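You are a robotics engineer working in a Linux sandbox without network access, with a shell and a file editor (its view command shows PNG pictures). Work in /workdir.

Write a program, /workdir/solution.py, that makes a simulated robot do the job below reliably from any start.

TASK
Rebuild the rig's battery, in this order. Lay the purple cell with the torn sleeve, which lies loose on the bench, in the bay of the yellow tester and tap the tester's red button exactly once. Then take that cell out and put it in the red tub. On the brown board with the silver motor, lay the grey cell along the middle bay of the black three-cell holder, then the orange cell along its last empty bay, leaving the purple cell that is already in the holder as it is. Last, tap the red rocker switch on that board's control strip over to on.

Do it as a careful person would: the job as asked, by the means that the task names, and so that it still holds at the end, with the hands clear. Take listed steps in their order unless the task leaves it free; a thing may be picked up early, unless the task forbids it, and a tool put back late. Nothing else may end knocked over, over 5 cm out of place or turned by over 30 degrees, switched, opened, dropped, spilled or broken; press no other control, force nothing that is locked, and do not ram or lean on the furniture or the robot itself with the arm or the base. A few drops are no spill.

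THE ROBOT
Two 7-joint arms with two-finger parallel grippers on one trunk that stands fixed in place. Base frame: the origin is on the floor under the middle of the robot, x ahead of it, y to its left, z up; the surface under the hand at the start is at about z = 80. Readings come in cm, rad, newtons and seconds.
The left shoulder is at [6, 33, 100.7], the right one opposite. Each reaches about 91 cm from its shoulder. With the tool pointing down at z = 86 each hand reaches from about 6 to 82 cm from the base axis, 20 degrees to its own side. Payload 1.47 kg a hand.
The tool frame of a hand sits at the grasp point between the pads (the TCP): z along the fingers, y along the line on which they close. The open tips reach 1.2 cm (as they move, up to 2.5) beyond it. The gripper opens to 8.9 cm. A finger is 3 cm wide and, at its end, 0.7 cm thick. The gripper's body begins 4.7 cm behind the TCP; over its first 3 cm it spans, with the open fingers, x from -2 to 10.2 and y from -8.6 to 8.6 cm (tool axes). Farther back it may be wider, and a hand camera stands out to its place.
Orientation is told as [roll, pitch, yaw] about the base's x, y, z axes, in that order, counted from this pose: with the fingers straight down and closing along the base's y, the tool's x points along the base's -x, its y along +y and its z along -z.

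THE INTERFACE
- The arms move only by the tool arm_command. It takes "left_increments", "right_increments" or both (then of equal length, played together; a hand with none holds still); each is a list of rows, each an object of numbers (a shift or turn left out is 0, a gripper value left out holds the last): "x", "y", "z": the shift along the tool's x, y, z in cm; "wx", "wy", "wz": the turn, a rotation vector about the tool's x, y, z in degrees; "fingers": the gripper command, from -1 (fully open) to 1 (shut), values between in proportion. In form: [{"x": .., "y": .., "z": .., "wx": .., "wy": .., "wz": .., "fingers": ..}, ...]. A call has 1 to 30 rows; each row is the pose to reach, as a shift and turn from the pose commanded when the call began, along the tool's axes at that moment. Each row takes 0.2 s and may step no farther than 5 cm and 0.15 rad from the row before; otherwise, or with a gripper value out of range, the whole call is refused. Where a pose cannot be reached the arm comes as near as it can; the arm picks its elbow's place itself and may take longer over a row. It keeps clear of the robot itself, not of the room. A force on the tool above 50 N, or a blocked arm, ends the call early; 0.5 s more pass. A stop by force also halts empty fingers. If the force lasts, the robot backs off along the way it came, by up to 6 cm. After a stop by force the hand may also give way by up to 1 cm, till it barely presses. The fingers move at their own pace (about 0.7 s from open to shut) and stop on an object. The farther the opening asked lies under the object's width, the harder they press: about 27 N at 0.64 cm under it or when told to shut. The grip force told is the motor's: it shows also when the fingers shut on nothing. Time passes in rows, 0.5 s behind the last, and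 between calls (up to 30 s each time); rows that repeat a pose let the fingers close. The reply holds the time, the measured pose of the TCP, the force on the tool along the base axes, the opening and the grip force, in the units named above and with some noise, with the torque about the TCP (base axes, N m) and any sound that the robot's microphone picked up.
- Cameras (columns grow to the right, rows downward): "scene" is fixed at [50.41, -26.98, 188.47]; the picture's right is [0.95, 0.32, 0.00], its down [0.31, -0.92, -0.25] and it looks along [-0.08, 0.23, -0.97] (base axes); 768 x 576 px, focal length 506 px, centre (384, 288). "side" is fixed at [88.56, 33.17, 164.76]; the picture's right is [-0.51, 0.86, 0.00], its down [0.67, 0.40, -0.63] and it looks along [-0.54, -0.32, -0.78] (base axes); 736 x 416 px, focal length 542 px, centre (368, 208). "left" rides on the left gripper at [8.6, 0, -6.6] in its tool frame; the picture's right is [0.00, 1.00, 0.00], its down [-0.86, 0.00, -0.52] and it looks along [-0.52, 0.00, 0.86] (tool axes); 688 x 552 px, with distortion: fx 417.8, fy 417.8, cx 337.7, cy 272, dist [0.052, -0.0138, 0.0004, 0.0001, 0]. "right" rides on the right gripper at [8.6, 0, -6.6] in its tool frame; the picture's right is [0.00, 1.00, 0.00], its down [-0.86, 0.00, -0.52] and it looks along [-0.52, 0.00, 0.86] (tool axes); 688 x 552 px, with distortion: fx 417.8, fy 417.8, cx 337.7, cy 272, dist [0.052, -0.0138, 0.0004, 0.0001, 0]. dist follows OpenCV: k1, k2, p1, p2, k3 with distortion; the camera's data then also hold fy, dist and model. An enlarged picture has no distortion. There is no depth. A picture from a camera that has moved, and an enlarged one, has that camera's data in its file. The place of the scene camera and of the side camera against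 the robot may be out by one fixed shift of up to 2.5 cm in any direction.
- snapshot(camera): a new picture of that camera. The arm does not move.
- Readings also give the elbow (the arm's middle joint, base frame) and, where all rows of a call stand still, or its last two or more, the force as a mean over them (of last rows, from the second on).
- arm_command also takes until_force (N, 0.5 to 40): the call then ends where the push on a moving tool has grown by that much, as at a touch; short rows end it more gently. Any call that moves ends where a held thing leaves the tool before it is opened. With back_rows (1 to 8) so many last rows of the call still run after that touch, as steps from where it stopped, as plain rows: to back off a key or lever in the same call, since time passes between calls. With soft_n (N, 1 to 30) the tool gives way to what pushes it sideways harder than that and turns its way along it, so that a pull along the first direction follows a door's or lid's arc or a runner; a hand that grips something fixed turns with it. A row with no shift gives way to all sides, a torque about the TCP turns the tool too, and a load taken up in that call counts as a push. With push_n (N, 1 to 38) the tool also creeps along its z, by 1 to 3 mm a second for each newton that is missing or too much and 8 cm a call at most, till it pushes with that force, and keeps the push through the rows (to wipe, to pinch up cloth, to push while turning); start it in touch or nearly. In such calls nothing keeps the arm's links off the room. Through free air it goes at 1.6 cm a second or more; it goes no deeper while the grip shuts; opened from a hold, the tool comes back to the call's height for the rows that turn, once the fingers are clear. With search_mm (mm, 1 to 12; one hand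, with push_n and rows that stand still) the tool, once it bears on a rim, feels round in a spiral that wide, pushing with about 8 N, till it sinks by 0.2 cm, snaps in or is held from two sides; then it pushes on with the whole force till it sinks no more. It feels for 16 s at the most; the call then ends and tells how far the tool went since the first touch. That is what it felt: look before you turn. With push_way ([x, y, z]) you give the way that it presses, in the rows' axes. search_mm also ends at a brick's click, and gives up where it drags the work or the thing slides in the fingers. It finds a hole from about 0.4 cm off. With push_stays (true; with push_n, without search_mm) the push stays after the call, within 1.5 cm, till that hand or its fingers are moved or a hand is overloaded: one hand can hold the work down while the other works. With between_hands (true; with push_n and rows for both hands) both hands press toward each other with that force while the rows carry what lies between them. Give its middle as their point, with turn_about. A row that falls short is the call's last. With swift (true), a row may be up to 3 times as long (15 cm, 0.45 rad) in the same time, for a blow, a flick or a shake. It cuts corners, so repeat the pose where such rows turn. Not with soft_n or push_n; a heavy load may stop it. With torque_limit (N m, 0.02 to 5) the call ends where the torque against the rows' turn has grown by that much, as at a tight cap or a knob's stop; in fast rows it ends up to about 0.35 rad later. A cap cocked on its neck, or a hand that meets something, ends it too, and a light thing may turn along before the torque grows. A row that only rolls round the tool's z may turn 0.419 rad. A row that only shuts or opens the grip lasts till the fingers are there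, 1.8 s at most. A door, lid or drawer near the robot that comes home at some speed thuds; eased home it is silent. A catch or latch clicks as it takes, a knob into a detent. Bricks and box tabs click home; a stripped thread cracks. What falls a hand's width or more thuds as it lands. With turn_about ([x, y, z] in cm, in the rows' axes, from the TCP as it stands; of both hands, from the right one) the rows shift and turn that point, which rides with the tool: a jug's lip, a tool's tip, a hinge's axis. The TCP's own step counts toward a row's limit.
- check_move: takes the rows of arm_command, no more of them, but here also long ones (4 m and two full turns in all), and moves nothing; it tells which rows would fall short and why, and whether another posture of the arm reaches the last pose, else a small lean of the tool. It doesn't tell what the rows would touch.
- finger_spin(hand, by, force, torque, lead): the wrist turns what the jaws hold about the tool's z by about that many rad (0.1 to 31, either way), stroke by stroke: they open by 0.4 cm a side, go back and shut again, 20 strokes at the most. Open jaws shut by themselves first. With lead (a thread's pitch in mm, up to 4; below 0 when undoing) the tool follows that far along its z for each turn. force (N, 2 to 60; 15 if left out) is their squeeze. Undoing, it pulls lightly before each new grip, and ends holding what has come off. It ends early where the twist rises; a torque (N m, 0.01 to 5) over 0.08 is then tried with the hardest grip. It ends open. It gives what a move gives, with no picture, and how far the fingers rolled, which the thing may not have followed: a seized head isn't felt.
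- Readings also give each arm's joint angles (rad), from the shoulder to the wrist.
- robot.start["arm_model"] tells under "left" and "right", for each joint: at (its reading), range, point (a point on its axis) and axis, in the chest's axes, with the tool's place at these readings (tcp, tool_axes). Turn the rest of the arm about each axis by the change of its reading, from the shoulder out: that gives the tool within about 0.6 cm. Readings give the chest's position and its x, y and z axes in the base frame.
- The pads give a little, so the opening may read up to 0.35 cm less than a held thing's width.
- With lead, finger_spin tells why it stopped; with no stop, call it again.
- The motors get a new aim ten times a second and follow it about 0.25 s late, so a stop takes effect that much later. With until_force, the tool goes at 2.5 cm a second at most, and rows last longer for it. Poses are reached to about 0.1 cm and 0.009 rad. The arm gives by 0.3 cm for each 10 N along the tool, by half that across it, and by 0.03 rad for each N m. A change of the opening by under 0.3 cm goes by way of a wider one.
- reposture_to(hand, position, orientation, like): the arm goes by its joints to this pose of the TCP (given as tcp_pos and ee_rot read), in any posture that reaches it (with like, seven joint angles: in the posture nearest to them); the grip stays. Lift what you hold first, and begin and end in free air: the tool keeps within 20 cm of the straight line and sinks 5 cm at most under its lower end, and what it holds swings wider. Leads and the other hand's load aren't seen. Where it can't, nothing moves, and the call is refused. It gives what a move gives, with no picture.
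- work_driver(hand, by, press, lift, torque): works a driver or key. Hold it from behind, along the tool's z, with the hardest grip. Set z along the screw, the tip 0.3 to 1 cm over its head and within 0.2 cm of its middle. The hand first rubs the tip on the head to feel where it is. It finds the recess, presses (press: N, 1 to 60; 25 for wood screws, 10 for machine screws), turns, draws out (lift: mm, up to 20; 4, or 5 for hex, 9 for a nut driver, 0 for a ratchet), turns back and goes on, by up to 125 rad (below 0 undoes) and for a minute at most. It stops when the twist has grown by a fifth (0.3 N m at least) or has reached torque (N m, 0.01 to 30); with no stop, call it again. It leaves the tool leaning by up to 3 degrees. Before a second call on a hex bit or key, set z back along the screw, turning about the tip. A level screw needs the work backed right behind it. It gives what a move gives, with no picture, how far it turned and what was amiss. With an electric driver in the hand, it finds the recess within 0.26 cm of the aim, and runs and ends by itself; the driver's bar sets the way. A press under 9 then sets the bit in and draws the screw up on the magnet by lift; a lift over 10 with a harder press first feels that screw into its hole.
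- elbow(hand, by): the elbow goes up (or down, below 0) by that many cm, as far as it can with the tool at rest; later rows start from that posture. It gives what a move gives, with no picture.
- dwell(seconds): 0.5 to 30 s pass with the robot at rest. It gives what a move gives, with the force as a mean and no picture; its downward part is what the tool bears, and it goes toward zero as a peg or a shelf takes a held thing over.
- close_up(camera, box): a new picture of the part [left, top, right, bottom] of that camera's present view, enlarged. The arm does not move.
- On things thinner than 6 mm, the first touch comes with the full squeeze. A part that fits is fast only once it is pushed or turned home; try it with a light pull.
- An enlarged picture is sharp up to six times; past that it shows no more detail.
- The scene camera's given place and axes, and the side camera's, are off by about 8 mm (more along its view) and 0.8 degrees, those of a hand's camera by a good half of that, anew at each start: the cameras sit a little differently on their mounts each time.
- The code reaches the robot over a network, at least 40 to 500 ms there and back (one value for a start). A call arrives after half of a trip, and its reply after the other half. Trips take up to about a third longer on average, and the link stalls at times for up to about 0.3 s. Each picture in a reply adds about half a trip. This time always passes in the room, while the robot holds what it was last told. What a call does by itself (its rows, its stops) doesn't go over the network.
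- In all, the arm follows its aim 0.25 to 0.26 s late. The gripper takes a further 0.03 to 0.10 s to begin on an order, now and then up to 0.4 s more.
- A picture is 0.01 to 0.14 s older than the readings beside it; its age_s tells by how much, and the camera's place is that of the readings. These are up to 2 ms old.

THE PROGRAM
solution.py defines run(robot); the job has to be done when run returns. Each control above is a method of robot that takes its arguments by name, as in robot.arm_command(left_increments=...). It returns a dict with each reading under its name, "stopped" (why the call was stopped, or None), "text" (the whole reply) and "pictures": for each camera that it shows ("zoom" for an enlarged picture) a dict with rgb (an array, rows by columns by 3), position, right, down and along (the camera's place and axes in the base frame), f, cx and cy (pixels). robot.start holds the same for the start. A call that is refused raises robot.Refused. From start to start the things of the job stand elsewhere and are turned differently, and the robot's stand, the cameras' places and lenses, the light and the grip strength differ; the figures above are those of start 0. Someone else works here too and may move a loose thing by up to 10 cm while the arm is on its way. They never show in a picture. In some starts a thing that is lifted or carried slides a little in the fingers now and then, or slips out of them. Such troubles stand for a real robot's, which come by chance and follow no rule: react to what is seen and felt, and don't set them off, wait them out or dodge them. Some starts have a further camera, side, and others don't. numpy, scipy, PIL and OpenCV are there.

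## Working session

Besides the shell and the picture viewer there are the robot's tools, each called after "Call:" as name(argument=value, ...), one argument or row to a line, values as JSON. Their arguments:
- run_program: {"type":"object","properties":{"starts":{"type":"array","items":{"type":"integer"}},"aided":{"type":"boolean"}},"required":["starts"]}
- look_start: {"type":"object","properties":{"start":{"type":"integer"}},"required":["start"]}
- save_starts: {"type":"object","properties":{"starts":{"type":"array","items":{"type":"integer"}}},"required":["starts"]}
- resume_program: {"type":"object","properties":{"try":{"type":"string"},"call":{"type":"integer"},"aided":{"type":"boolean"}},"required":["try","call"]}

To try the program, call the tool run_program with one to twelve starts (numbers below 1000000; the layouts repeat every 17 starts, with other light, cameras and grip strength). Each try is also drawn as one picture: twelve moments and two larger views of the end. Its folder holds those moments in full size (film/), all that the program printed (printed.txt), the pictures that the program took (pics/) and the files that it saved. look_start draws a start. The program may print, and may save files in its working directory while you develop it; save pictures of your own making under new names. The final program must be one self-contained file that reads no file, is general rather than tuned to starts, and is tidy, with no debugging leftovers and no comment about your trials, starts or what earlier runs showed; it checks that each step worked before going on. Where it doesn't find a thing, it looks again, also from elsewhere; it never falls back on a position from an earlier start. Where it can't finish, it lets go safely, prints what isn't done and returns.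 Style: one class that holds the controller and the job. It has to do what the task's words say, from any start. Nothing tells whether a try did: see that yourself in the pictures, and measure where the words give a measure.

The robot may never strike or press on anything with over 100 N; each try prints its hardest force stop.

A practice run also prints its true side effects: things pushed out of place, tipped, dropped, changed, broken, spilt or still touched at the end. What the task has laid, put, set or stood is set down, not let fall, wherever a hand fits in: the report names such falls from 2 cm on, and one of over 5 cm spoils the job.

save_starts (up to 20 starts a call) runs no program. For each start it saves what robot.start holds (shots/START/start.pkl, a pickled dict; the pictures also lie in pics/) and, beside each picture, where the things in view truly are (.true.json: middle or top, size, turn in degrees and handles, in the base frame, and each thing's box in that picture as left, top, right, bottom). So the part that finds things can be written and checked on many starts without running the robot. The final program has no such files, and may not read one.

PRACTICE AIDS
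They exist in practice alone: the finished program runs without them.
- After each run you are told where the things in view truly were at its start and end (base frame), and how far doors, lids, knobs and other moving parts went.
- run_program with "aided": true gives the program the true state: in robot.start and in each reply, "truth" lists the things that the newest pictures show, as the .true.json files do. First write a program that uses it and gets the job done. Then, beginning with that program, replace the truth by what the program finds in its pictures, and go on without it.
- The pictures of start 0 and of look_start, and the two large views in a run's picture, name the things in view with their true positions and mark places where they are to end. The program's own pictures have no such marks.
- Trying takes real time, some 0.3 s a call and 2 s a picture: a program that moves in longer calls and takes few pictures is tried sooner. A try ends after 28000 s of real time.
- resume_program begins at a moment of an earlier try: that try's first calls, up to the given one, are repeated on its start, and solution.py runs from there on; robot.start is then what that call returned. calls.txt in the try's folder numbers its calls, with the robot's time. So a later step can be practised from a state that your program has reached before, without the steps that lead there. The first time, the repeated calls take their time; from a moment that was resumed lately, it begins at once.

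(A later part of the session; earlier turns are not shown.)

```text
truly, at the start (base frame, cm): lithium cell with the torn sleeve middle [27.8, 8.5, 80.9], turned -58.0 degrees; tester bay top [48.0, -11.8, 81.3], turned -90.0 degrees; test button middle [44.1, -14.9, 82.3], slid to -0.0 (shut 0.0, open 0.2); spent cell tub middle [55.0, -32.9, 82.0], turned -26.0 degrees; grey lithium cell middle [42.8, 16.9, 80.9], turned 71.0 degrees; centre holder bay top [69.6, 2.2, 80.4], turned -88.0 degrees; orange lithium cell middle [41.3, 34.6, 80.9], turned 9.0 degrees; front holder bay top [67.6, 2.6, 80.4], turned -88.0 degrees; load switch middle [58.8, 25.0, 82.4], turned to -12.0 degrees (shut -12.0, open 12.0); cell tester middle [45.4, -12.0, 81.5], turned -90.0 degrees; tester bay spring middle [48.0, -15.2, 82.2], slid to -0.16 (shut -0.2, open 0.1); fibreboard mounting pad middle [59.0, -21.5, 80.3], turned -98.0 degrees; fan test button middle [58.8, 9.8, 82.5], slid to -0.0 (shut 0.0, open 0.2); speed dial middle [58.8, 15.5, 82.9], turned to 0.0 degrees (shut 0.0, open 240.0); charge switch middle [58.8, 20.5, 82.4], turned to -12.0 degrees (shut -12.0, open 12.0); front holder bay spring middle [67.7, -0.8, 81.4], slid to -0.16 (shut -0.2, open 0.1)
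truly, at the end (base frame, cm): lithium cell with the torn sleeve middle [55.2, -33.3, 81.1], turned -26.0 degrees; tester bay top [48.1, -12.3, 81.3], turned -92.0 degrees; test button middle [44.1, -15.3, 82.3], slid to -0.0 (shut 0.0, open 0.2); spent cell tub middle [55.0, -32.9, 82.0], turned -26.0 degrees; grey lithium cell middle [69.6, 2.2, 81.4], turned -88.0 degrees; centre holder bay top [69.6, 2.2, 80.4], turned -88.0 degrees; orange lithium cell middle [67.6, 2.6, 81.4], turned 92.0 degrees; front holder bay top [67.6, 2.6, 80.4], turned -88.0 degrees; load switch middle [58.9, 24.9, 82.4], turned to 12.0 degrees (shut -12.0, open 12.0); cap middle [41.5, -65.0, 92.9], turned -90.0 degrees; bottle of rinse water middle [41.5, -65.0, 86.8], turned -90.0 degrees; flux cleaning toothbrush middle [32.5, -70.0, 80.8], turned -82.0 degrees; fibreboard offcut middle [58.0, 40.0, 80.1], turned -20.0 degrees; lab beaker middle [43.0, -75.5, 84.7], turned -90.0 degrees; fibreboard offcut middle [65.0, 38.8, 80.1], turned 20.0 degrees; charge switch middle [58.8, 20.4, 82.4], turned to -12.0 degrees (shut -12.0, open 12.0)
truly, parts that move: test button slides from 0 (shut) to 2 (open) mm: -0 at the start, -0 to -0 on the way, -0 at the end; load switch turns from -12 (shut) to 12 (open) degrees: -12 at the start, -12 to 12 on the way, 12 at the end; tester bay spring slides from -2 (shut) to 1 (open) mm: -1.6 at the start, -1.6 to 0.7 on the way, -1.6 at the end; fan test button slides from 0 (shut) to 2 (open) mm: -0 at the start, -0 to -0 on the way, -0 at the end; speed dial turns from 0 (shut) to 240 (open) degrees: 0 at the start, 0 to 0 on the way, 0 at the end; charge switch turns from -12 (shut) to 12 (open) degrees: -12 at the start, -12 to -12 on the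 way, -12 at the end; front holder bay spring slides from -2 (shut) to 1 (open) mm: -1.6 at the start, -1.6 to -0.1 on the way, -0.1 at the end; centre holder bay spring slides from -2 (shut) to 1 (open) mm: -1.6 at the start, -1.6 to -0.1 on the way, -0.1 at the end
Done.

start 692155: the program ran to its end; ended at 409 s after 187 calls; force stops 0; side effects: none; picture: runs/042_start692155/film.png
truly, at the start (base frame, cm): lithium cell with the torn sleeve middle [40.2, 13.4, 80.9], turned -123.0 degrees; tester bay top [48.0, -16.8, 81.3], turned -90.0 degrees; test button middle [44.1, -19.9, 82.3], slid to -0.0 (shut 0.0, open 0.2); spent cell tub middle [35.8, -45.1, 82.0], turned -19.0 degrees; grey lithium cell middle [48.6, 22.0, 80.9], turned 59.0 degrees; centre holder bay top [69.6, -2.8, 80.4], turned -88.0 degrees; orange lithium cell middle [35.0, 30.4, 80.9], turned 76.0 degrees; front holder bay top [67.6, -2.4, 80.4], turned -88.0 degrees; load switch middle [58.8, 20.0, 82.4], turned to -12.0 degrees (shut -12.0, open 12.0); tester bay spring middle [48.0, -20.2, 82.2], slid to -0.16 (shut -0.2, open 0.1); cell tester middle [45.4, -17.0, 81.5], turned -90.0 degrees; speed dial middle [58.8, 10.5, 82.9], turned to 0.0 degrees (shut 0.0, open 240.0); charge switch middle [58.8, 15.5, 82.4], turned to -12.0 degrees (shut -12.0, open 12.0); fan test button middle [58.8, 4.8, 82.5], slid to -0.0 (shut 0.0, open 0.2); battery board middle [64.0, 8.5, 82.2], turned -90.0 degrees; red motor wire middle [65.7, 4.3, 83.8]
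truly, at the end (base frame, cm): lithium cell with the torn sleeve middle [36.1, -45.1, 81.1], turned -20.0 degrees; tester bay top [47.9, -16.7, 81.3], turned -90.0 degrees; test button middle [44.0, -19.9, 82.3], slid to -0.0 (shut 0.0, open 0.2); spent cell tub middle [35.8, -45.1, 82.0], turned -19.0 degrees; grey lithium cell middle [69.6, -2.8, 81.4], turned -88.0 degrees; centre holder bay top [69.6, -2.8, 80.4], turned -88.0 degrees; orange lithium cell middle [67.6, -2.4, 81.4], turned 92.0 degrees; front holder bay top [67.6, -2.4, 80.4], turned -88.0 degrees; load switch middle [58.8, 20.0, 82.4], turned to 12.0 degrees (shut -12.0, open 12.0); cap middle [41.5, -70.0, 92.9], turned -90.0 degrees; bottle of rinse water middle [41.5, -70.0, 86.8], turned -90.0 degrees; fibreboard offcut middle [58.0, 35.0, 80.1], turned -20.0 degrees; cell tester middle [45.4, -17.0, 81.5], turned -90.0 degrees; flux cleaning toothbrush middle [32.5, -75.0, 80.8], turned -82.0 degrees; fibreboard mounting pad middle [59.0, -26.5, 80.3], turned -98.0 degrees; wired circuit board middle [66.0, 50.0, 81.0], turned -84.0 degrees
truly, parts that move: test button slides from 0 (shut) to 2 (open) mm: -0 at the start, -0 to -0 on the way, -0 at the end; load switch turns from -12 (shut) to 12 (open) degrees: -12 at the start, -12 to 12 on the way, 12 at the end; tester bay spring slides from -2 (shut) to 1 (open) mm: -1.6 at the start, -1.6 to 1 on the way, -1.6 at the end; speed dial turns from 0 (shut) to 240 (open) degrees: 0 at the start, 0 to 0 on the way, 0 at the end; charge switch turns from -12 (shut) to 12 (open) degrees: -12 at the start, -12 to -12 on the way, -12 at the end; fan test button slides from 0 (shut) to 2 (open) mm: -0 at the start, -0 to -0 on the way, -0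 at the end; front holder bay spring slides from -2 (shut) to 1 (open) mm: -1.6 at the start, -1.6 to -0.1 on the way, -0.1 at the end; back holder bay spring slides from -2 (shut) to 1 (open) mm: -0.1 at the start, -0.2 to -0.1 on the way, -0.1 at the end
Done.
```

View /workdir/runs/042_start975671/film.png

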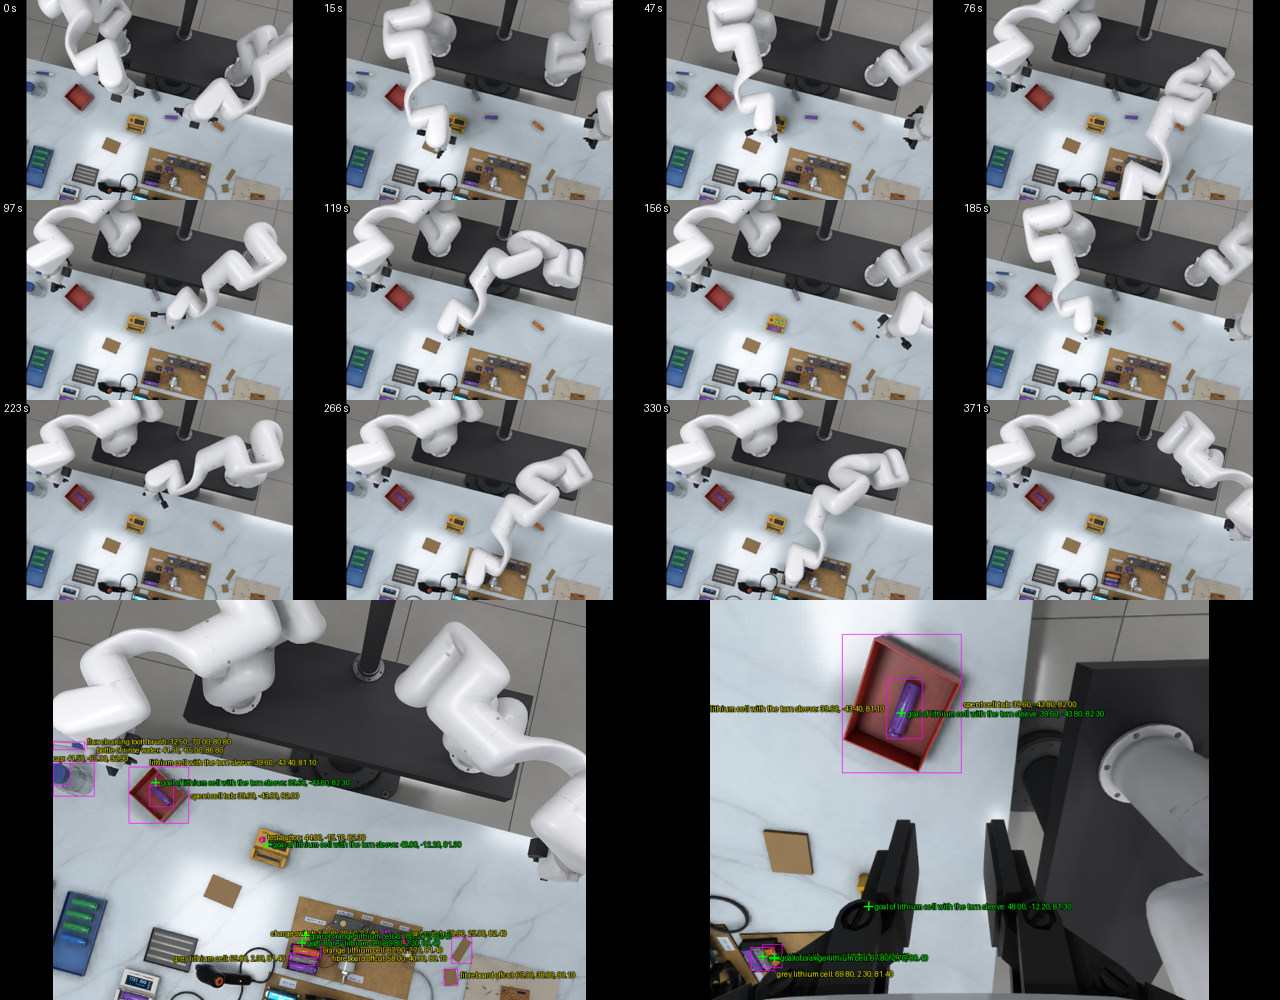

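Call:
run_program(
  starts=[164821,776701,628179,256138,654382,237344,220628,740013,958214,160205,233347,387244],
)

```text
start 164821: the program ran to its end; ended at 383 s after 181 calls; force stops 0; side effects: none; picture: runs/043_start164821/film.png
truly, at the start (base frame, cm): lithium cell with the torn sleeve middle [41.9, 1.5, 80.9], turned -123.0 degrees; tester bay top [48.0, -11.8, 81.3], turned -90.0 degrees; test button middle [44.1, -14.9, 82.3], slid to -0.0 (shut 0.0, open 0.2); spent cell tub middle [37.6, -41.9, 82.0], turned 92.0 degrees; grey lithium cell middle [44.2, 29.3, 80.9], turned -88.0 degrees; centre holder bay top [69.6, 2.2, 80.4], turned -88.0 degrees; orange lithium cell middle [36.9, -7.0, 80.9], turned -84.0 degrees; front holder bay top [67.6, 2.6, 80.4], turned -88.0 degrees; load switch middle [58.8, 25.0, 82.4], turned to -12.0 degrees (shut -12.0, open 12.0); tester bay spring middle [48.0, -15.2, 82.2], slid to -0.16 (shut -0.2, open 0.1); cell tester middle [45.4, -12.0, 81.5], turned -90.0 degrees; fibreboard mounting pad middle [59.0, -21.5, 80.3], turned -98.0 degrees; speed dial middle [58.8, 15.5, 82.9], turned to 0.0 degrees (shut 0.0, open 240.0); fan test button middle [58.8, 9.8, 82.5], slid to -0.0 (shut 0.0, open 0.2); charge switch middle [58.8, 20.5, 82.4], turned to -12.0 degrees (shut -12.0, open 12.0)
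truly, at the end (base frame, cm): lithium cell with the torn sleeve middle [37.3, -42.2, 81.1], turned -88.0 degrees; tester bay top [48.1, -12.4, 81.3], turned -93.0 degrees; test button middle [44.0, -15.3, 82.3], slid to -0.0 (shut 0.0, open 0.2); spent cell tub middle [37.6, -41.9, 82.0], turned 92.0 degrees; grey lithium cell middle [69.6, 2.2, 81.4], turned -88.0 degrees; centre holder bay top [69.6, 2.2, 80.4], turned -88.0 degrees; orange lithium cell middle [67.6, 2.6, 81.4], turned 92.0 degrees; front holder bay top [67.6, 2.6, 80.4], turned -88.0 degrees; load switch middle [58.8, 25.0, 82.4], turned to 12.0 degrees (shut -12.0, open 12.0); cap middle [41.5, -65.0, 92.9], turned -90.0 degrees; bottle of rinse water middle [41.5, -65.0, 86.8], turned -90.0 degrees; flux cleaning toothbrush middle [32.5, -70.0, 80.8], turned -82.0 degrees; fibreboard offcut middle [58.0, 40.0, 80.1], turned -20.0 degrees; lab beaker middle [43.0, -75.5, 84.7], turned -90.0 degrees; fibreboard offcut middle [65.0, 38.8, 80.1], turned 20.0 degrees; charge switch middle [58.8, 20.5, 82.4], turned to -12.0 degrees (shut -12.0, open 12.0)
truly, parts that move: test button slides from 0 (shut) to 2 (open) mm: -0 at the start, -0 to -0 on the way, -0 at the end; load switch turns from -12 (shut) to 12 (open) degrees: -12 at the start, -12 to 12 on the way, 12 at the end; tester bay spring slides from -2 (shut) to 1 (open) mm: -1.6 at the start, -1.6 to 1.1 on the way, -1.6 at the end; speed dial turns from 0 (shut) to 240 (open) degrees: 0 at the start, 0 to 0 on the way, 0 at the end; fan test button slides from 0 (shut) to 2 (open) mm: -0 at the start, -0 to -0 on the way, -0 at the end; charge switch turns from -12 (shut) to 12 (open) degrees: -12 at the start, -12 to -12 on the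 way, -12 at the end; front holder bay spring slides from -2 (shut) to 1 (open) mm: -1.6 at the start, -1.6 to -0.1 on the way, -0.1 at the end; motor shaft turns from 0 (shut) to 360 (open) degrees: 0 at the start, 0 to 0 on the way, 0 at the end
Done.

start 776701: the program ran to its end; ended at 372 s after 192 calls; force stops 0; side effects: none; picture: runs/043_start776701/film.png
truly, at the start (base frame, cm): lithium cell with the torn sleeve middle [22.7, 24.6, 80.9], turned -88.0 degrees; tester bay top [43.0, -6.8, 81.3], turned -90.0 degrees; test button middle [39.1, -9.9, 82.3], slid to -0.0 (shut 0.0, open 0.2); spent cell tub middle [33.8, -22.0, 82.0], turned -158.0 degrees; grey lithium cell middle [29.8, -7.6, 80.9], turned -96.0 degrees; centre holder bay top [64.6, 7.2, 80.4], turned -88.0 degrees; orange lithium cell middle [36.7, 32.2, 80.9], turned 30.0 degrees; front holder bay top [62.6, 7.6, 80.4], turned -88.0 degrees; load switch middle [53.8, 30.0, 82.4], turned to -12.0 degrees (shut -12.0, open 12.0); speed dial middle [53.8, 20.5, 82.9], turned to 0.0 degrees (shut 0.0, open 240.0); charge switch middle [53.8, 25.5, 82.4], turned to -12.0 degrees (shut -12.0, open 12.0); fan test button middle [53.8, 14.8, 82.5], slid to -0.0 (shut 0.0, open 0.2); tester bay spring middle [43.0, -10.2, 82.2], slid to -0.16 (shut -0.2, open 0.1); cell tester middle [40.4, -7.0, 81.5], turned -90.0 degrees; battery board middle [59.0, 18.5, 82.2], turned -90.0 degrees; red motor wire middle [60.7, 14.3, 83.8]
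truly, at the end (base frame, cm): lithium cell with the torn sleeve middle [34.0, -21.8, 81.1], turned 22.0 degrees; tester bay top [43.1, -7.1, 81.3], turned -92.0 degrees; test button middle [39.1, -10.1, 82.3], slid to -0.0 (shut 0.0, open 0.2); spent cell tub middle [33.8, -22.0, 82.0], turned -158.0 degrees; grey lithium cell middle [64.7, 7.2, 81.4], turned -88.0 degrees; centre holder bay top [64.6, 7.2, 80.4], turned -88.0 degrees; orange lithium cell middle [62.7, 7.6, 81.4], turned 92.0 degrees; front holder bay top [62.6, 7.6, 80.4], turned -88.0 degrees; load switch middle [53.9, 30.0, 82.4], turned to 12.0 degrees (shut -12.0, open 12.0); cap middle [36.5, -60.0, 92.9], turned -90.0 degrees; bottle of rinse water middle [36.5, -60.0, 86.8], turned -90.0 degrees; fibreboard offcut middle [53.0, 45.0, 80.1], turned -20.0 degrees; flux cleaning toothbrush middle [27.5, -65.0, 80.8], turned -82.0 degrees; lab beaker middle [38.0, -70.5, 84.7], turned -90.0 degrees; charge switch middle [53.8, 25.5, 82.4], turned to -12.0 degrees (shut -12.0, open 12.0); fibreboard offcut middle [60.0, 43.8, 80.1], turned 20.0 degrees
truly, parts that move: test button slides from 0 (shut) to 2 (open) mm: -0 at the start, -0 to -0 on the way, -0 at the end; load switch turns from -12 (shut) to 12 (open) degrees: -12 at the start, -12 to 12 on the way, 12 at the end; speed dial turns from 0 (shut) to 240 (open) degrees: 0 at the start, 0 to 0 on the way, 0 at the end; charge switch turns from -12 (shut) to 12 (open) degrees: -12 at the start, -12 to -12 on the way, -12 at the end; fan test button slides from 0 (shut) to 2 (open) mm: -0 at the start, -0 to -0 on the way, -0 at the end; tester bay spring slides from -2 (shut) to 1 (open) mm: -1.6 at the start, -1.6 to 0.4 on the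 way, -1.6 at the end; glue gun trigger turns from 0 (shut) to 16 (open) degrees: -0 at the start, -0 to -0 on the way, -0 at the end; front holder bay spring slides from -2 (shut) to 1 (open) mm: -1.6 at the start, -1.6 to -0.1 on the way, -0.1 at the end
Done.

start 628179: the program ran to its end; ended at 325 s after 171 calls; force stops 0; side effects: none; picture: runs/043_start628179/film.png
truly, at the start (base frame, cm): lithium cell with the torn sleeve middle [40.3, 2.7, 80.9], turned 65.0 degrees; tester bay top [48.0, -6.8, 81.3], turned -90.0 degrees; test button middle [44.1, -9.9, 82.3], slid to -0.0 (shut 0.0, open 0.2); spent cell tub middle [52.6, -31.4, 82.0], turned -122.0 degrees; grey lithium cell middle [40.2, 25.4, 80.9], turned -106.0 degrees; centre holder bay top [69.6, 7.2, 80.4], turned -88.0 degrees; orange lithium cell middle [49.8, 16.6, 80.9], turned 135.0 degrees; front holder bay top [67.6, 7.6, 80.4], turned -88.0 degrees; load switch middle [58.8, 30.0, 82.4], turned to -12.0 degrees (shut -12.0, open 12.0); tester bay spring middle [48.0, -10.2, 82.2], slid to -0.16 (shut -0.2, open 0.1); cell tester middle [45.4, -7.0, 81.5], turned -90.0 degrees; fibreboard mounting pad middle [59.0, -16.5, 80.3], turned -98.0 degrees; speed dial middle [58.8, 20.5, 82.9], turned to 0.0 degrees (shut 0.0, open 240.0); fan test button middle [58.8, 14.8, 82.5], slid to -0.0 (shut 0.0, open 0.2); charge switch middle [58.8, 25.5, 82.4], turned to -12.0 degrees (shut -12.0, open 12.0)
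truly, at the end (base frame, cm): lithium cell with the torn sleeve middle [52.8, -31.2, 81.1], turned 58.0 degrees; tester bay top [48.1, -7.4, 81.3], turned -94.0 degrees; test button middle [43.9, -10.2, 82.3], slid to -0.0 (shut 0.0, open 0.2); spent cell tub middle [52.6, -31.4, 82.0], turned -122.0 degrees; grey lithium cell middle [69.6, 7.3, 81.4], turned -88.0 degrees; centre holder bay top [69.6, 7.3, 80.4], turned -88.0 degrees; orange lithium cell middle [67.6, 7.7, 81.4], turned 92.0 degrees; front holder bay top [67.6, 7.7, 80.4], turned -88.0 degrees; load switch middle [58.8, 30.1, 82.4], turned to 12.0 degrees (shut -12.0, open 12.0); cap middle [41.5, -60.0, 92.9], turned -90.0 degrees; bottle of rinse water middle [41.5, -60.0, 86.8], turned -90.0 degrees; flux cleaning toothbrush middle [32.5, -65.0, 80.8], turned -82.0 degrees; fibreboard offcut middle [58.0, 45.0, 80.1], turned -20.0 degrees; lab beaker middle [43.0, -70.5, 84.7], turned -90.0 degrees; charge switch middle [58.7, 25.6, 82.4], turned to -12.0 degrees (shut -12.0, open 12.0); fibreboard offcut middle [65.0, 43.8, 80.1], turned 20.0 degrees
truly, parts that move: test button slides from 0 (shut) to 2 (open) mm: -0 at the start, -0 to -0 on the way, -0 at the end; load switch turns from -12 (shut) to 12 (open) degrees: -12 at the start, -12 to 12 on the way, 12 at the end; tester bay spring slides from -2 (shut) to 1 (open) mm: -1.6 at the start, -1.6 to 0.9 on the way, -1.6 at the end; speed dial turns from 0 (shut) to 240 (open) degrees: 0 at the start, 0 to 0 on the way, 0 at the end; fan test button slides from 0 (shut) to 2 (open) mm: -0 at the start, -0 to -0 on the way, -0 at the end; charge switch turns from -12 (shut) to 12 (open) degrees: -12 at the start, -12 to -12 on the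 way, -12 at the end; front holder bay spring slides from -2 (shut) to 1 (open) mm: -1.6 at the start, -1.6 to -0.1 on the way, -0.1 at the end; cooling fan rotor turns from 0 (shut) to 360 (open) degrees: -0 at the start, -0 to -0 on the way, -0 at the end
Done.

start 256138: the program ran to its end; ended at 396 s after 184 calls; force stops 0; side effects: none; picture: runs/043_start256138/film.png
truly, at the start (base frame, cm): lithium cell with the torn sleeve middle [29.8, 4.9, 80.9], turned 110.0 degrees; tester bay top [48.0, -11.8, 81.3], turned -90.0 degrees; test button middle [44.1, -14.9, 82.3], slid to -0.0 (shut 0.0, open 0.2); spent cell tub middle [39.3, -50.0, 82.0], turned -146.0 degrees; grey lithium cell middle [37.6, 15.8, 80.9], turned 72.0 degrees; centre holder bay top [69.6, 2.2, 80.4], turned -88.0 degrees; orange lithium cell middle [48.7, 5.1, 80.9], turned -112.0 degrees; front holder bay top [67.6, 2.6, 80.4], turned -88.0 degrees; load switch middle [58.8, 25.0, 82.4], turned to -12.0 degrees (shut -12.0, open 12.0); speed dial middle [58.8, 15.5, 82.9], turned to 0.0 degrees (shut 0.0, open 240.0); fan test button middle [58.8, 9.8, 82.5], slid to -0.0 (shut 0.0, open 0.2); charge switch middle [58.8, 20.5, 82.4], turned to -12.0 degrees (shut -12.0, open 12.0); tester bay spring middle [48.0, -15.2, 82.2], slid to -0.16 (shut -0.2, open 0.1); cell tester middle [45.4, -12.0, 81.5], turned -90.0 degrees; battery board middle [64.0, 13.5, 82.2], turned -90.0 degrees; red motor wire middle [65.7, 9.3, 83.8]
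truly, at the end (base frame, cm): lithium cell with the torn sleeve middle [39.6, -49.8, 81.1], turned 35.0 degrees; tester bay top [47.9, -12.1, 81.3], turned -91.0 degrees; test button middle [44.0, -15.2, 82.3], slid to -0.0 (shut 0.0, open 0.2); spent cell tub middle [39.3, -50.0, 82.0], turned -146.0 degrees; grey lithium cell middle [69.6, 2.2, 81.4], turned -88.0 degrees; centre holder bay top [69.5, 2.2, 80.4], turned -88.0 degrees; orange lithium cell middle [67.6, 2.6, 81.4], turned 92.0 degrees; front holder bay top [67.5, 2.6, 80.4], turned -88.0 degrees; load switch middle [58.8, 25.0, 82.4], turned to 12.0 degrees (shut -12.0, open 12.0); cap middle [41.5, -65.0, 92.9], turned -90.0 degrees; bottle of rinse water middle [41.5, -65.0, 86.8], turned -90.0 degrees; fibreboard offcut middle [58.0, 40.0, 80.1], turned -20.0 degrees; flux cleaning toothbrush middle [32.5, -70.0, 80.8], turned -82.0 degrees; lab beaker middle [43.0, -75.5, 84.7], turned -90.0 degrees; fibreboard offcut middle [65.0, 38.8, 80.1], turned 20.0 degrees; charge switch middle [58.8, 20.5, 82.4], turned to -12.0 degrees (shut -12.0, open 12.0)
truly, parts that move: test button slides from 0 (shut) to 2 (open) mm: -0 at the start, -0 to -0 on the way, -0 at the end; load switch turns from -12 (shut) to 12 (open) degrees: -12 at the start, -12 to 12 on the way, 12 at the end; speed dial turns from 0 (shut) to 240 (open) degrees: 0 at the start, 0 to 0 on the way, 0 at the end; fan test button slides from 0 (shut) to 2 (open) mm: -0 at the start, -0 to -0 on the way, -0 at the end; charge switch turns from -12 (shut) to 12 (open) degrees: -12 at the start, -12 to -12 on the way, -12 at the end; tester bay spring slides from -2 (shut) to 1 (open) mm: -1.6 at the start, -1.6 to 0.9 on the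 way, -1.6 at the end; front holder bay spring slides from -2 (shut) to 1 (open) mm: -1.6 at the start, -1.6 to -0.1 on the way, -0.1 at the end; back holder bay spring slides from -2 (shut) to 1 (open) mm: -0.1 at the start, -0.2 to -0.1 on the way, -0.1 at the end
Done.

start 654382: the program ran to its end; ended at 384 s after 182 calls; force stops 0; side effects: none; picture: runs/043_start654382/film.png
truly, at the start (base frame, cm): lithium cell with the torn sleeve middle [60.9, -13.6, 80.9], turned 68.0 degrees; tester bay top [53.0, -11.8, 81.3], turned -90.0 degrees; test button middle [49.1, -14.9, 82.3], slid to -0.0 (shut 0.0, open 0.2); spent cell tub middle [64.5, -36.4, 82.0], turned -152.0 degrees; grey lithium cell middle [51.7, 26.1, 80.9], turned 82.0 degrees; centre holder bay top [74.6, 2.2, 80.4], turned -88.0 degrees; orange lithium cell middle [39.7, -4.2, 80.9], turned 54.0 degrees; front holder bay top [72.6, 2.6, 80.4], turned -88.0 degrees; load switch middle [63.8, 25.0, 82.4], turned to -12.0 degrees (shut -12.0, open 12.0); tester bay spring middle [53.0, -15.2, 82.2], slid to -0.16 (shut -0.2, open 0.1); cell tester middle [50.4, -12.0, 81.5], turned -90.0 degrees; fibreboard mounting pad middle [64.0, -21.5, 80.3], turned -98.0 degrees; speed dial middle [63.8, 15.5, 82.9], turned to 0.0 degrees (shut 0.0, open 240.0); fan test button middle [63.8, 9.8, 82.5], slid to -0.0 (shut 0.0, open 0.2); charge switch middle [63.8, 20.5, 82.4], turned to -12.0 degrees (shut -12.0, open 12.0)
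truly, at the end (base frame, cm): lithium cell with the torn sleeve middle [64.6, -36.5, 81.1], turned 28.0 degrees; tester bay top [53.2, -12.3, 81.3], turned -93.0 degrees; test button middle [49.1, -15.3, 82.3], slid to -0.0 (shut 0.0, open 0.2); spent cell tub middle [64.5, -36.4, 82.0], turned -152.0 degrees; grey lithium cell middle [74.7, 2.1, 81.4], turned -88.0 degrees; centre holder bay top [74.6, 2.1, 80.4], turned -88.0 degrees; orange lithium cell middle [72.7, 2.5, 81.4], turned 92.0 degrees; front holder bay top [72.6, 2.5, 80.4], turned -88.0 degrees; load switch middle [63.9, 24.9, 82.4], turned to 12.0 degrees (shut -12.0, open 12.0); cap middle [46.5, -65.0, 92.9], turned -90.0 degrees; bottle of rinse water middle [46.5, -65.0, 86.8], turned -90.0 degrees; flux cleaning toothbrush middle [37.5, -70.0, 80.8], turned -82.0 degrees; fibreboard offcut middle [63.0, 40.0, 80.1], turned -20.0 degrees; lab beaker middle [48.0, -75.5, 84.7], turned -90.0 degrees; cell tester middle [50.6, -12.4, 81.5], turned -93.0 degrees
truly, parts that move: test button slides from 0 (shut) to 2 (open) mm: -0 at the start, -0 to -0 on the way, -0 at the end; load switch turns from -12 (shut) to 12 (open) degrees: -12 at the start, -12 to 12 on the way, 12 at the end; tester bay spring slides from -2 (shut) to 1 (open) mm: -1.6 at the start, -1.6 to 0.2 on the way, -1.6 at the end; speed dial turns from 0 (shut) to 240 (open) degrees: 0 at the start, 0 to 0 on the way, 0 at the end; fan test button slides from 0 (shut) to 2 (open) mm: -0 at the start, -0 to -0 on the way, -0 at the end; charge switch turns from -12 (shut) to 12 (open) degrees: -12 at the start, -12 to -12 on the way, -12 at the end; front holder bay spring slides from -2 (shut) to 1 (open) mm: -1.6 at the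 start, -1.6 to -0.1 on the way, -0.1 at the end; back holder bay spring slides from -2 (shut) to 1 (open) mm: -0.1 at the start, -0.2 to -0.1 on the way, -0.1 at the end
Done.

start 237344: the program ran to its end; ended at 430 s after 201 calls; force stops 0; side effects: none; picture: runs/043_start237344/film.png
truly, at the start (base frame, cm): lithium cell with the torn sleeve middle [37.6, 4.3, 80.9], turned -79.0 degrees; tester bay top [48.0, -11.8, 81.3], turned -90.0 degrees; test button middle [44.1, -14.9, 82.3], slid to -0.0 (shut 0.0, open 0.2); spent cell tub middle [39.6, -43.8, 82.0], turned -117.0 degrees; grey lithium cell middle [28.4, -6.1, 80.9], turned 42.0 degrees; centre holder bay top [69.6, 2.2, 80.4], turned -88.0 degrees; orange lithium cell middle [35.8, 28.5, 80.9], turned 65.0 degrees; front holder bay top [67.6, 2.6, 80.4], turned -88.0 degrees; load switch middle [58.8, 25.0, 82.4], turned to -12.0 degrees (shut -12.0, open 12.0); tester bay spring middle [48.0, -15.2, 82.2], slid to -0.16 (shut -0.2, open 0.1); cell tester middle [45.4, -12.0, 81.5], turned -90.0 degrees; speed dial middle [58.8, 15.5, 82.9], turned to 0.0 degrees (shut 0.0, open 240.0); charge switch middle [58.8, 20.5, 82.4], turned to -12.0 degrees (shut -12.0, open 12.0); fan test button middle [58.8, 9.8, 82.5], slid to -0.0 (shut 0.0, open 0.2); fibreboard mounting pad middle [59.0, -21.5, 80.3], turned -98.0 degrees; battery board middle [64.0, 13.5, 82.2], turned -90.0 degrees
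truly, at the end (base frame, cm): lithium cell with the torn sleeve middle [39.9, -43.6, 81.1], turned 63.0 degrees; tester bay top [47.9, -12.0, 81.3], turned -91.0 degrees; test button middle [43.9, -15.1, 82.3], slid to -0.0 (shut 0.0, open 0.2); spent cell tub middle [39.6, -43.8, 82.0], turned -117.0 degrees; grey lithium cell middle [69.6, 2.2, 81.4], turned -88.0 degrees; centre holder bay top [69.6, 2.2, 80.4], turned -88.0 degrees; orange lithium cell middle [67.6, 2.6, 81.4], turned 93.0 degrees; front holder bay top [67.6, 2.6, 80.4], turned -88.0 degrees; load switch middle [58.9, 25.0, 82.4], turned to 12.0 degrees (shut -12.0, open 12.0); cap middle [41.5, -65.0, 92.9], turned -90.0 degrees; bottle of rinse water middle [41.5, -65.0, 86.8], turned -90.0 degrees; fibreboard offcut middle [58.0, 40.0, 80.1], turned -20.0 degrees; flux cleaning toothbrush middle [32.5, -70.0, 80.8], turned -82.0 degrees; lab beaker middle [43.0, -75.5, 84.7], turned -90.0 degrees; fibreboard offcut middle [65.0, 38.8, 80.1], turned 20.0 degrees; charge switch middle [58.8, 20.5, 82.4], turned to -12.0 degrees (shut -12.0, open 12.0)
truly, parts that move: test button slides from 0 (shut) to 2 (open) mm: -0 at the start, -0 to -0 on the way, -0 at the end; load switch turns from -12 (shut) to 12 (open) degrees: -12 at the start, -12 to 12 on the way, 12 at the end; tester bay spring slides from -2 (shut) to 1 (open) mm: -1.6 at the start, -1.6 to 0.8 on the way, -1.6 at the end; speed dial turns from 0 (shut) to 240 (open) degrees: 0 at the start, 0 to 0 on the way, 0 at the end; charge switch turns from -12 (shut) to 12 (open) degrees: -12 at the start, -12 to -12 on the way, -12 at the end; fan test button slides from 0 (shut) to 2 (open) mm: -0 at the start, -0 to -0 on the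 way, -0 at the end; front holder bay spring slides from -2 (shut) to 1 (open) mm: -1.6 at the start, -1.6 to -0.1 on the way, -0.1 at the end; motor shaft turns from 0 (shut) to 360 (open) degrees: 0 at the start, 0 to 0 on the way, 0 at the end
Done.

start 220628: the program ran to its end; ended at 427 s after 173 calls; force stops 0; side effects: none; picture: runs/043_start220628/film.png
truly, at the start (base frame, cm): lithium cell with the torn sleeve middle [38.5, 5.1, 80.9], turned -58.0 degrees; tester bay top [53.0, -11.8, 81.3], turned -90.0 degrees; test button middle [49.1, -14.9, 82.3], slid to -0.0 (shut 0.0, open 0.2); spent cell tub middle [66.2, -43.3, 82.0], turned 92.0 degrees; grey lithium cell middle [34.2, 23.7, 80.9], turned -48.0 degrees; centre holder bay top [74.6, 2.2, 80.4], turned -88.0 degrees; orange lithium cell middle [53.6, 6.8, 80.9], turned -39.0 degrees; front holder bay top [72.6, 2.6, 80.4], turned -88.0 degrees; load switch middle [63.8, 25.0, 82.4], turned to -12.0 degrees (shut -12.0, open 12.0); tester bay spring middle [53.0, -15.2, 82.2], slid to -0.16 (shut -0.2, open 0.1); cell tester middle [50.4, -12.0, 81.5], turned -90.0 degrees
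truly, at the end (base frame, cm): lithium cell with the torn sleeve middle [65.8, -43.8, 81.1], turned -88.0 degrees; tester bay top [53.1, -12.0, 81.3], turned -92.0 degrees; test button middle [49.1, -15.1, 82.3], slid to -0.0 (shut 0.0, open 0.2); spent cell tub middle [66.2, -43.3, 82.0], turned 92.0 degrees; grey lithium cell middle [74.6, 2.2, 81.4], turned -88.0 degrees; centre holder bay top [74.6, 2.2, 80.4], turned -88.0 degrees; orange lithium cell middle [72.6, 2.6, 81.4], turned 92.0 degrees; front holder bay top [72.6, 2.6, 80.4], turned -88.0 degrees; load switch middle [63.8, 25.0, 82.4], turned to 12.0 degrees (shut -12.0, open 12.0); cap middle [46.5, -65.0, 92.9], turned -90.0 degrees; bottle of rinse water middle [46.5, -65.0, 86.8], turned -90.0 degrees; flux cleaning toothbrush middle [37.5, -70.0, 80.8], turned -82.0 degrees; fibreboard offcut middle [63.0, 40.0, 80.1], turned -20.0 degrees; lab beaker middle [48.0, -75.5, 84.7], turned -90.0 degrees; cell tester middle [50.6, -12.2, 81.5], turned -92.0 degrees
truly, parts that move: test button slides from 0 (shut) to 2 (open) mm: -0 at the start, -0 to -0 on the way, -0 at the end; load switch turns from -12 (shut) to 12 (open) degrees: -12 at the start, -12 to 12 on the way, 12 at the end; tester bay spring slides from -2 (shut) to 1 (open) mm: -1.6 at the start, -1.6 to 0.9 on the way, -1.6 at the end; fan test button slides from 0 (shut) to 2 (open) mm: -0 at the start, -0 to -0 on the way, -0 at the end; front holder bay spring slides from -2 (shut) to 1 (open) mm: -1.6 at the start, -1.6 to -0.1 on the way, -0.1 at the end; charge switch turns from -12 (shut) to 12 (open) degrees: -12 at the start, -12 to -12 on the way, -12 at the end; speed dial turns from 0 (shut) to 240 (open) degrees: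 0 at the start, 0 to 0 on the way, 0 at the end; centre holder bay spring slides from -2 (shut) to 1 (open) mm: -1.6 at the start, -1.6 to -0.1 on the way, -0.1 at the end
Done.

start 740013: the program ran to its end; ended at 393 s after 203 calls; force stops 0; side effects: none; picture: runs/043_start740013/film.png
truly, at the start (base frame, cm): lithium cell with the torn sleeve middle [54.3, -8.9, 80.9], turned 138.0 degrees; tester bay top [43.0, -11.8, 81.3], turned -90.0 degrees; test button middle [39.1, -14.9, 82.3], slid to -0.0 (shut 0.0, open 0.2); spent cell tub middle [31.2, -29.6, 82.0], turned 19.0 degrees; grey lithium cell middle [33.4, -6.6, 80.9], turned 86.0 degrees; centre holder bay top [64.6, 2.2, 80.4], turned -88.0 degrees; orange lithium cell middle [34.9, 36.1, 80.9], turned -153.0 degrees; front holder bay top [62.6, 2.6, 80.4], turned -88.0 degrees; load switch middle [53.8, 25.0, 82.4], turned to -12.0 degrees (shut -12.0, open 12.0); tester bay spring middle [43.0, -15.2, 82.2], slid to -0.16 (shut -0.2, open 0.1); cell tester middle [40.4, -12.0, 81.5], turned -90.0 degrees; speed dial middle [53.8, 15.5, 82.9], turned to 0.0 degrees (shut 0.0, open 240.0); fan test button middle [53.8, 9.8, 82.5], slid to -0.0 (shut 0.0, open 0.2); charge switch middle [53.8, 20.5, 82.4], turned to -12.0 degrees (shut -12.0, open 12.0); fibreboard mounting pad middle [54.0, -21.5, 80.3], turned -98.0 degrees; red motor wire middle [60.7, 9.3, 83.8]
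truly, at the end (base frame, cm): lithium cell with the torn sleeve middle [31.4, -29.3, 81.1], turned 18.0 degrees; tester bay top [43.1, -12.1, 81.3], turned -93.0 degrees; test button middle [39.1, -15.1, 82.3], slid to -0.0 (shut 0.0, open 0.2); spent cell tub middle [31.2, -29.6, 82.0], turned 19.0 degrees; grey lithium cell middle [64.6, 2.2, 81.4], turned -88.0 degrees; centre holder bay top [64.6, 2.2, 80.4], turned -88.0 degrees; orange lithium cell middle [62.6, 2.6, 81.4], turned 92.0 degrees; front holder bay top [62.6, 2.6, 80.4], turned -88.0 degrees; load switch middle [53.9, 24.9, 82.4], turned to 12.0 degrees (shut -12.0, open 12.0); cap middle [36.5, -65.0, 92.9], turned -90.0 degrees; bottle of rinse water middle [36.5, -65.0, 86.8], turned -90.0 degrees; fibreboard offcut middle [53.0, 40.0, 80.1], turned -20.0 degrees; flux cleaning toothbrush middle [27.5, -70.0, 80.8], turned -82.0 degrees; fibreboard offcut middle [60.0, 38.8, 80.1], turned 20.0 degrees; charge switch middle [53.8, 20.4, 82.4], turned to -12.0 degrees (shut -12.0, open 12.0); lab beaker middle [38.0, -75.5, 84.7], turned -90.0 degrees
truly, parts that move: test button slides from 0 (shut) to 2 (open) mm: -0 at the start, -0 to -0 on the way, -0 at the end; load switch turns from -12 (shut) to 12 (open) degrees: -12 at the start, -12 to 12 on the way, 12 at the end; tester bay spring slides from -2 (shut) to 1 (open) mm: -1.6 at the start, -1.6 to 0.9 on the way, -1.6 at the end; speed dial turns from 0 (shut) to 240 (open) degrees: 0 at the start, 0 to 0 on the way, 0 at the end; fan test button slides from 0 (shut) to 2 (open) mm: -0 at the start, -0 to -0 on the way, -0 at the end; charge switch turns from -12 (shut) to 12 (open) degrees: -12 at the start, -12 to -12 on the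 way, -12 at the end; glue gun trigger turns from 0 (shut) to 16 (open) degrees: -0 at the start, -0 to -0 on the way, -0 at the end; front holder bay spring slides from -2 (shut) to 1 (open) mm: -1.6 at the start, -1.6 to -0.1 on the way, -0.1 at the end
Done.

start 958214: the program ran to its end; ended at 399 s after 175 calls; force stops 0; side effects: none; picture: runs/043_start958214/film.png
truly, at the start (base frame, cm): lithium cell with the torn sleeve middle [40.0, 15.6, 80.9], turned -60.0 degrees; tester bay top [48.0, -16.8, 81.3], turned -90.0 degrees; test button middle [44.1, -19.9, 82.3], slid to -0.0 (shut 0.0, open 0.2); spent cell tub middle [47.3, -55.2, 82.0], turned 132.0 degrees; grey lithium cell middle [32.8, 9.2, 80.9], turned -15.0 degrees; centre holder bay top [69.6, -2.8, 80.4], turned -88.0 degrees; orange lithium cell middle [47.2, 32.1, 80.9], turned 9.0 degrees; front holder bay top [67.6, -2.4, 80.4], turned -88.0 degrees; load switch middle [58.8, 20.0, 82.4], turned to -12.0 degrees (shut -12.0, open 12.0); cell tester middle [45.4, -17.0, 81.5], turned -90.0 degrees; tester bay spring middle [48.0, -20.2, 82.2], slid to -0.16 (shut -0.2, open 0.1); speed dial middle [58.8, 10.5, 82.9], turned to 0.0 degrees (shut 0.0, open 240.0); charge switch middle [58.8, 15.5, 82.4], turned to -12.0 degrees (shut -12.0, open 12.0); fibreboard mounting pad middle [59.0, -26.5, 80.3], turned -98.0 degrees; fan test button middle [58.8, 4.8, 82.5], slid to -0.0 (shut 0.0, open 0.2); battery board middle [64.0, 8.5, 82.2], turned -90.0 degrees
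truly, at the end (base frame, cm): lithium cell with the torn sleeve middle [47.6, -55.5, 81.1], turned -48.0 degrees; tester bay top [48.0, -17.4, 81.3], turned -92.0 degrees; test button middle [44.0, -20.4, 82.3], slid to -0.0 (shut 0.0, open 0.2); spent cell tub middle [47.3, -55.2, 82.0], turned 132.0 degrees; grey lithium cell middle [69.5, -2.8, 81.4], turned -88.0 degrees; centre holder bay top [69.5, -2.8, 80.4], turned -88.0 degrees; orange lithium cell middle [67.5, -2.4, 81.4], turned 92.0 degrees; front holder bay top [67.5, -2.4, 80.4], turned -88.0 degrees; load switch middle [58.8, 20.0, 82.4], turned to 12.0 degrees (shut -12.0, open 12.0); cap middle [41.5, -70.0, 92.9], turned -90.0 degrees; bottle of rinse water middle [41.5, -70.0, 86.8], turned -90.0 degrees; fibreboard offcut middle [58.0, 35.0, 80.1], turned -20.0 degrees; cell tester middle [45.4, -17.5, 81.5], turned -92.0 degrees; flux cleaning toothbrush middle [32.5, -75.0, 80.8], turned -82.0 degrees; fibreboard mounting pad middle [59.0, -26.5, 80.3], turned -98.0 degrees; wired circuit board middle [66.0, 50.0, 81.0], turned -84.0 degrees
truly, parts that move: test button slides from 0 (shut) to 2 (open) mm: -0 at the start, -0 to -0 on the way, -0 at the end; load switch turns from -12 (shut) to 12 (open) degrees: -12 at the start, -12 to 12 on the way, 12 at the end; tester bay spring slides from -2 (shut) to 1 (open) mm: -1.6 at the start, -1.6 to 0.7 on the way, -1.6 at the end; speed dial turns from 0 (shut) to 240 (open) degrees: 0 at the start, 0 to 0 on the way, 0 at the end; charge switch turns from -12 (shut) to 12 (open) degrees: -12 at the start, -12 to -12 on the way, -12 at the end; fan test button slides from 0 (shut) to 2 (open) mm: -0 at the start, -0 to -0 on the way,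 -0 at the end; front holder bay spring slides from -2 (shut) to 1 (open) mm: -1.6 at the start, -1.6 to -0.1 on the way, -0.1 at the end; centre holder bay spring slides from -2 (shut) to 1 (open) mm: -1.6 at the start, -1.6 to -0.1 on the way, -0.1 at the end
Done.

start 160205: the program ran to its end; ended at 373 s after 178 calls; force stops 0; side effects: none; picture: runs/043_start160205/film.png
truly, at the start (base frame, cm): lithium cell with the torn sleeve middle [28.0, 2.6, 80.9], turned -131.0 degrees; tester bay top [48.0, -11.8, 81.3], turned -90.0 degrees; test button middle [44.1, -14.9, 82.3], slid to -0.0 (shut 0.0, open 0.2); spent cell tub middle [32.2, -24.5, 82.0], turned 1.0 degrees; grey lithium cell middle [36.7, 26.8, 80.9], turned 63.0 degrees; centre holder bay top [69.6, 2.2, 80.4], turned -88.0 degrees; orange lithium cell middle [33.5, -4.4, 80.9], turned 91.0 degrees; front holder bay top [67.6, 2.6, 80.4], turned -88.0 degrees; load switch middle [58.8, 25.0, 82.4], turned to -12.0 degrees (shut -12.0, open 12.0); tester bay spring middle [48.0, -15.2, 82.2], slid to -0.16 (shut -0.2, open 0.1); cell tester middle [45.4, -12.0, 81.5], turned -90.0 degrees; fibreboard mounting pad middle [59.0, -21.5, 80.3], turned -98.0 degrees; charge switch middle [58.8, 20.5, 82.4], turned to -12.0 degrees (shut -12.0, open 12.0); speed dial middle [58.8, 15.5, 82.9], turned to 0.0 degrees (shut 0.0, open 240.0); fan test button middle [58.8, 9.8, 82.5], slid to -0.0 (shut 0.0, open 0.2); fibreboard offcut middle [58.0, 40.0, 80.1], turned -20.0 degrees
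truly, at the end (base frame, cm): lithium cell with the torn sleeve middle [32.5, -24.5, 81.1], turned 1.0 degrees; tester bay top [48.0, -12.0, 81.3], turned -91.0 degrees; test button middle [44.1, -15.1, 82.3], slid to -0.0 (shut 0.0, open 0.2); spent cell tub middle [32.2, -24.5, 82.0], turned 1.0 degrees; grey lithium cell middle [69.7, 2.2, 81.4], turned -88.0 degrees; centre holder bay top [69.6, 2.2, 80.4], turned -88.0 degrees; orange lithium cell middle [67.7, 2.6, 81.4], turned 92.0 degrees; front holder bay top [67.6, 2.6, 80.4], turned -88.0 degrees; load switch middle [58.9, 24.9, 82.4], turned to 12.0 degrees (shut -12.0, open 12.0); bottle of rinse water middle [41.5, -65.0, 86.8], turned -90.0 degrees; fibreboard offcut middle [58.0, 40.0, 80.1], turned -20.0 degrees; flux cleaning toothbrush middle [32.5, -70.0, 80.8], turned -82.0 degrees; fibreboard offcut middle [65.0, 38.8, 80.1], turned 20.0 degrees; charge switch middle [58.8, 20.4, 82.4], turned to -12.0 degrees (shut -12.0, open 12.0); cell tester middle [45.5, -12.2, 81.5], turned -91.0 degrees; fibreboard mounting pad middle [59.0, -21.5, 80.3], turned -98.0 degrees
truly, parts that move: test button slides from 0 (shut) to 2 (open) mm: -0 at the start, -0 to -0 on the way, -0 at the end; load switch turns from -12 (shut) to 12 (open) degrees: -12 at the start, -12 to 12 on the way, 12 at the end; tester bay spring slides from -2 (shut) to 1 (open) mm: -1.6 at the start, -1.6 to 0.8 on the way, -1.6 at the end; charge switch turns from -12 (shut) to 12 (open) degrees: -12 at the start, -12 to -12 on the way, -12 at the end; speed dial turns from 0 (shut) to 240 (open) degrees: 0 at the start, 0 to 0 on the way, 0 at the end; fan test button slides from 0 (shut) to 2 (open) mm: -0 at the start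, -0 to -0 on the way, -0 at the end; front holder bay spring slides from -2 (shut) to 1 (open) mm: -1.6 at the start, -1.6 to 0.2 on the way, -0.1 at the end; back holder bay spring slides from -2 (shut) to 1 (open) mm: -0.1 at the start, -0.2 to -0.1 on the way, -0.1 at the end
Done.

start 233347: the program ran to its end; ended at 393 s after 188 calls; force stops 0; side effects: none; picture: runs/043_start233347/film.png
truly, at the start (base frame, cm): lithium cell with the torn sleeve middle [22.7, 24.6, 80.9], turned -88.0 degrees; tester bay top [43.0, -6.8, 81.3], turned -90.0 degrees; test button middle [39.1, -9.9, 82.3], slid to -0.0 (shut 0.0, open 0.2); spent cell tub middle [33.8, -22.0, 82.0], turned -158.0 degrees; grey lithium cell middle [29.8, -7.6, 80.9], turned -96.0 degrees; centre holder bay top [64.6, 7.2, 80.4], turned -88.0 degrees; orange lithium cell middle [36.7, 32.2, 80.9], turned 30.0 degrees; front holder bay top [62.6, 7.6, 80.4], turned -88.0 degrees; load switch middle [53.8, 30.0, 82.4], turned to -12.0 degrees (shut -12.0, open 12.0); cell tester middle [40.4, -7.0, 81.5], turned -90.0 degrees; tester bay spring middle [43.0, -10.2, 82.2], slid to -0.16 (shut -0.2, open 0.1); speed dial middle [53.8, 20.5, 82.9], turned to 0.0 degrees (shut 0.0, open 240.0); charge switch middle [53.8, 25.5, 82.4], turned to -12.0 degrees (shut -12.0, open 12.0); fan test button middle [53.8, 14.8, 82.5], slid to -0.0 (shut 0.0, open 0.2); fibreboard mounting pad middle [54.0, -16.5, 80.3], turned -98.0 degrees
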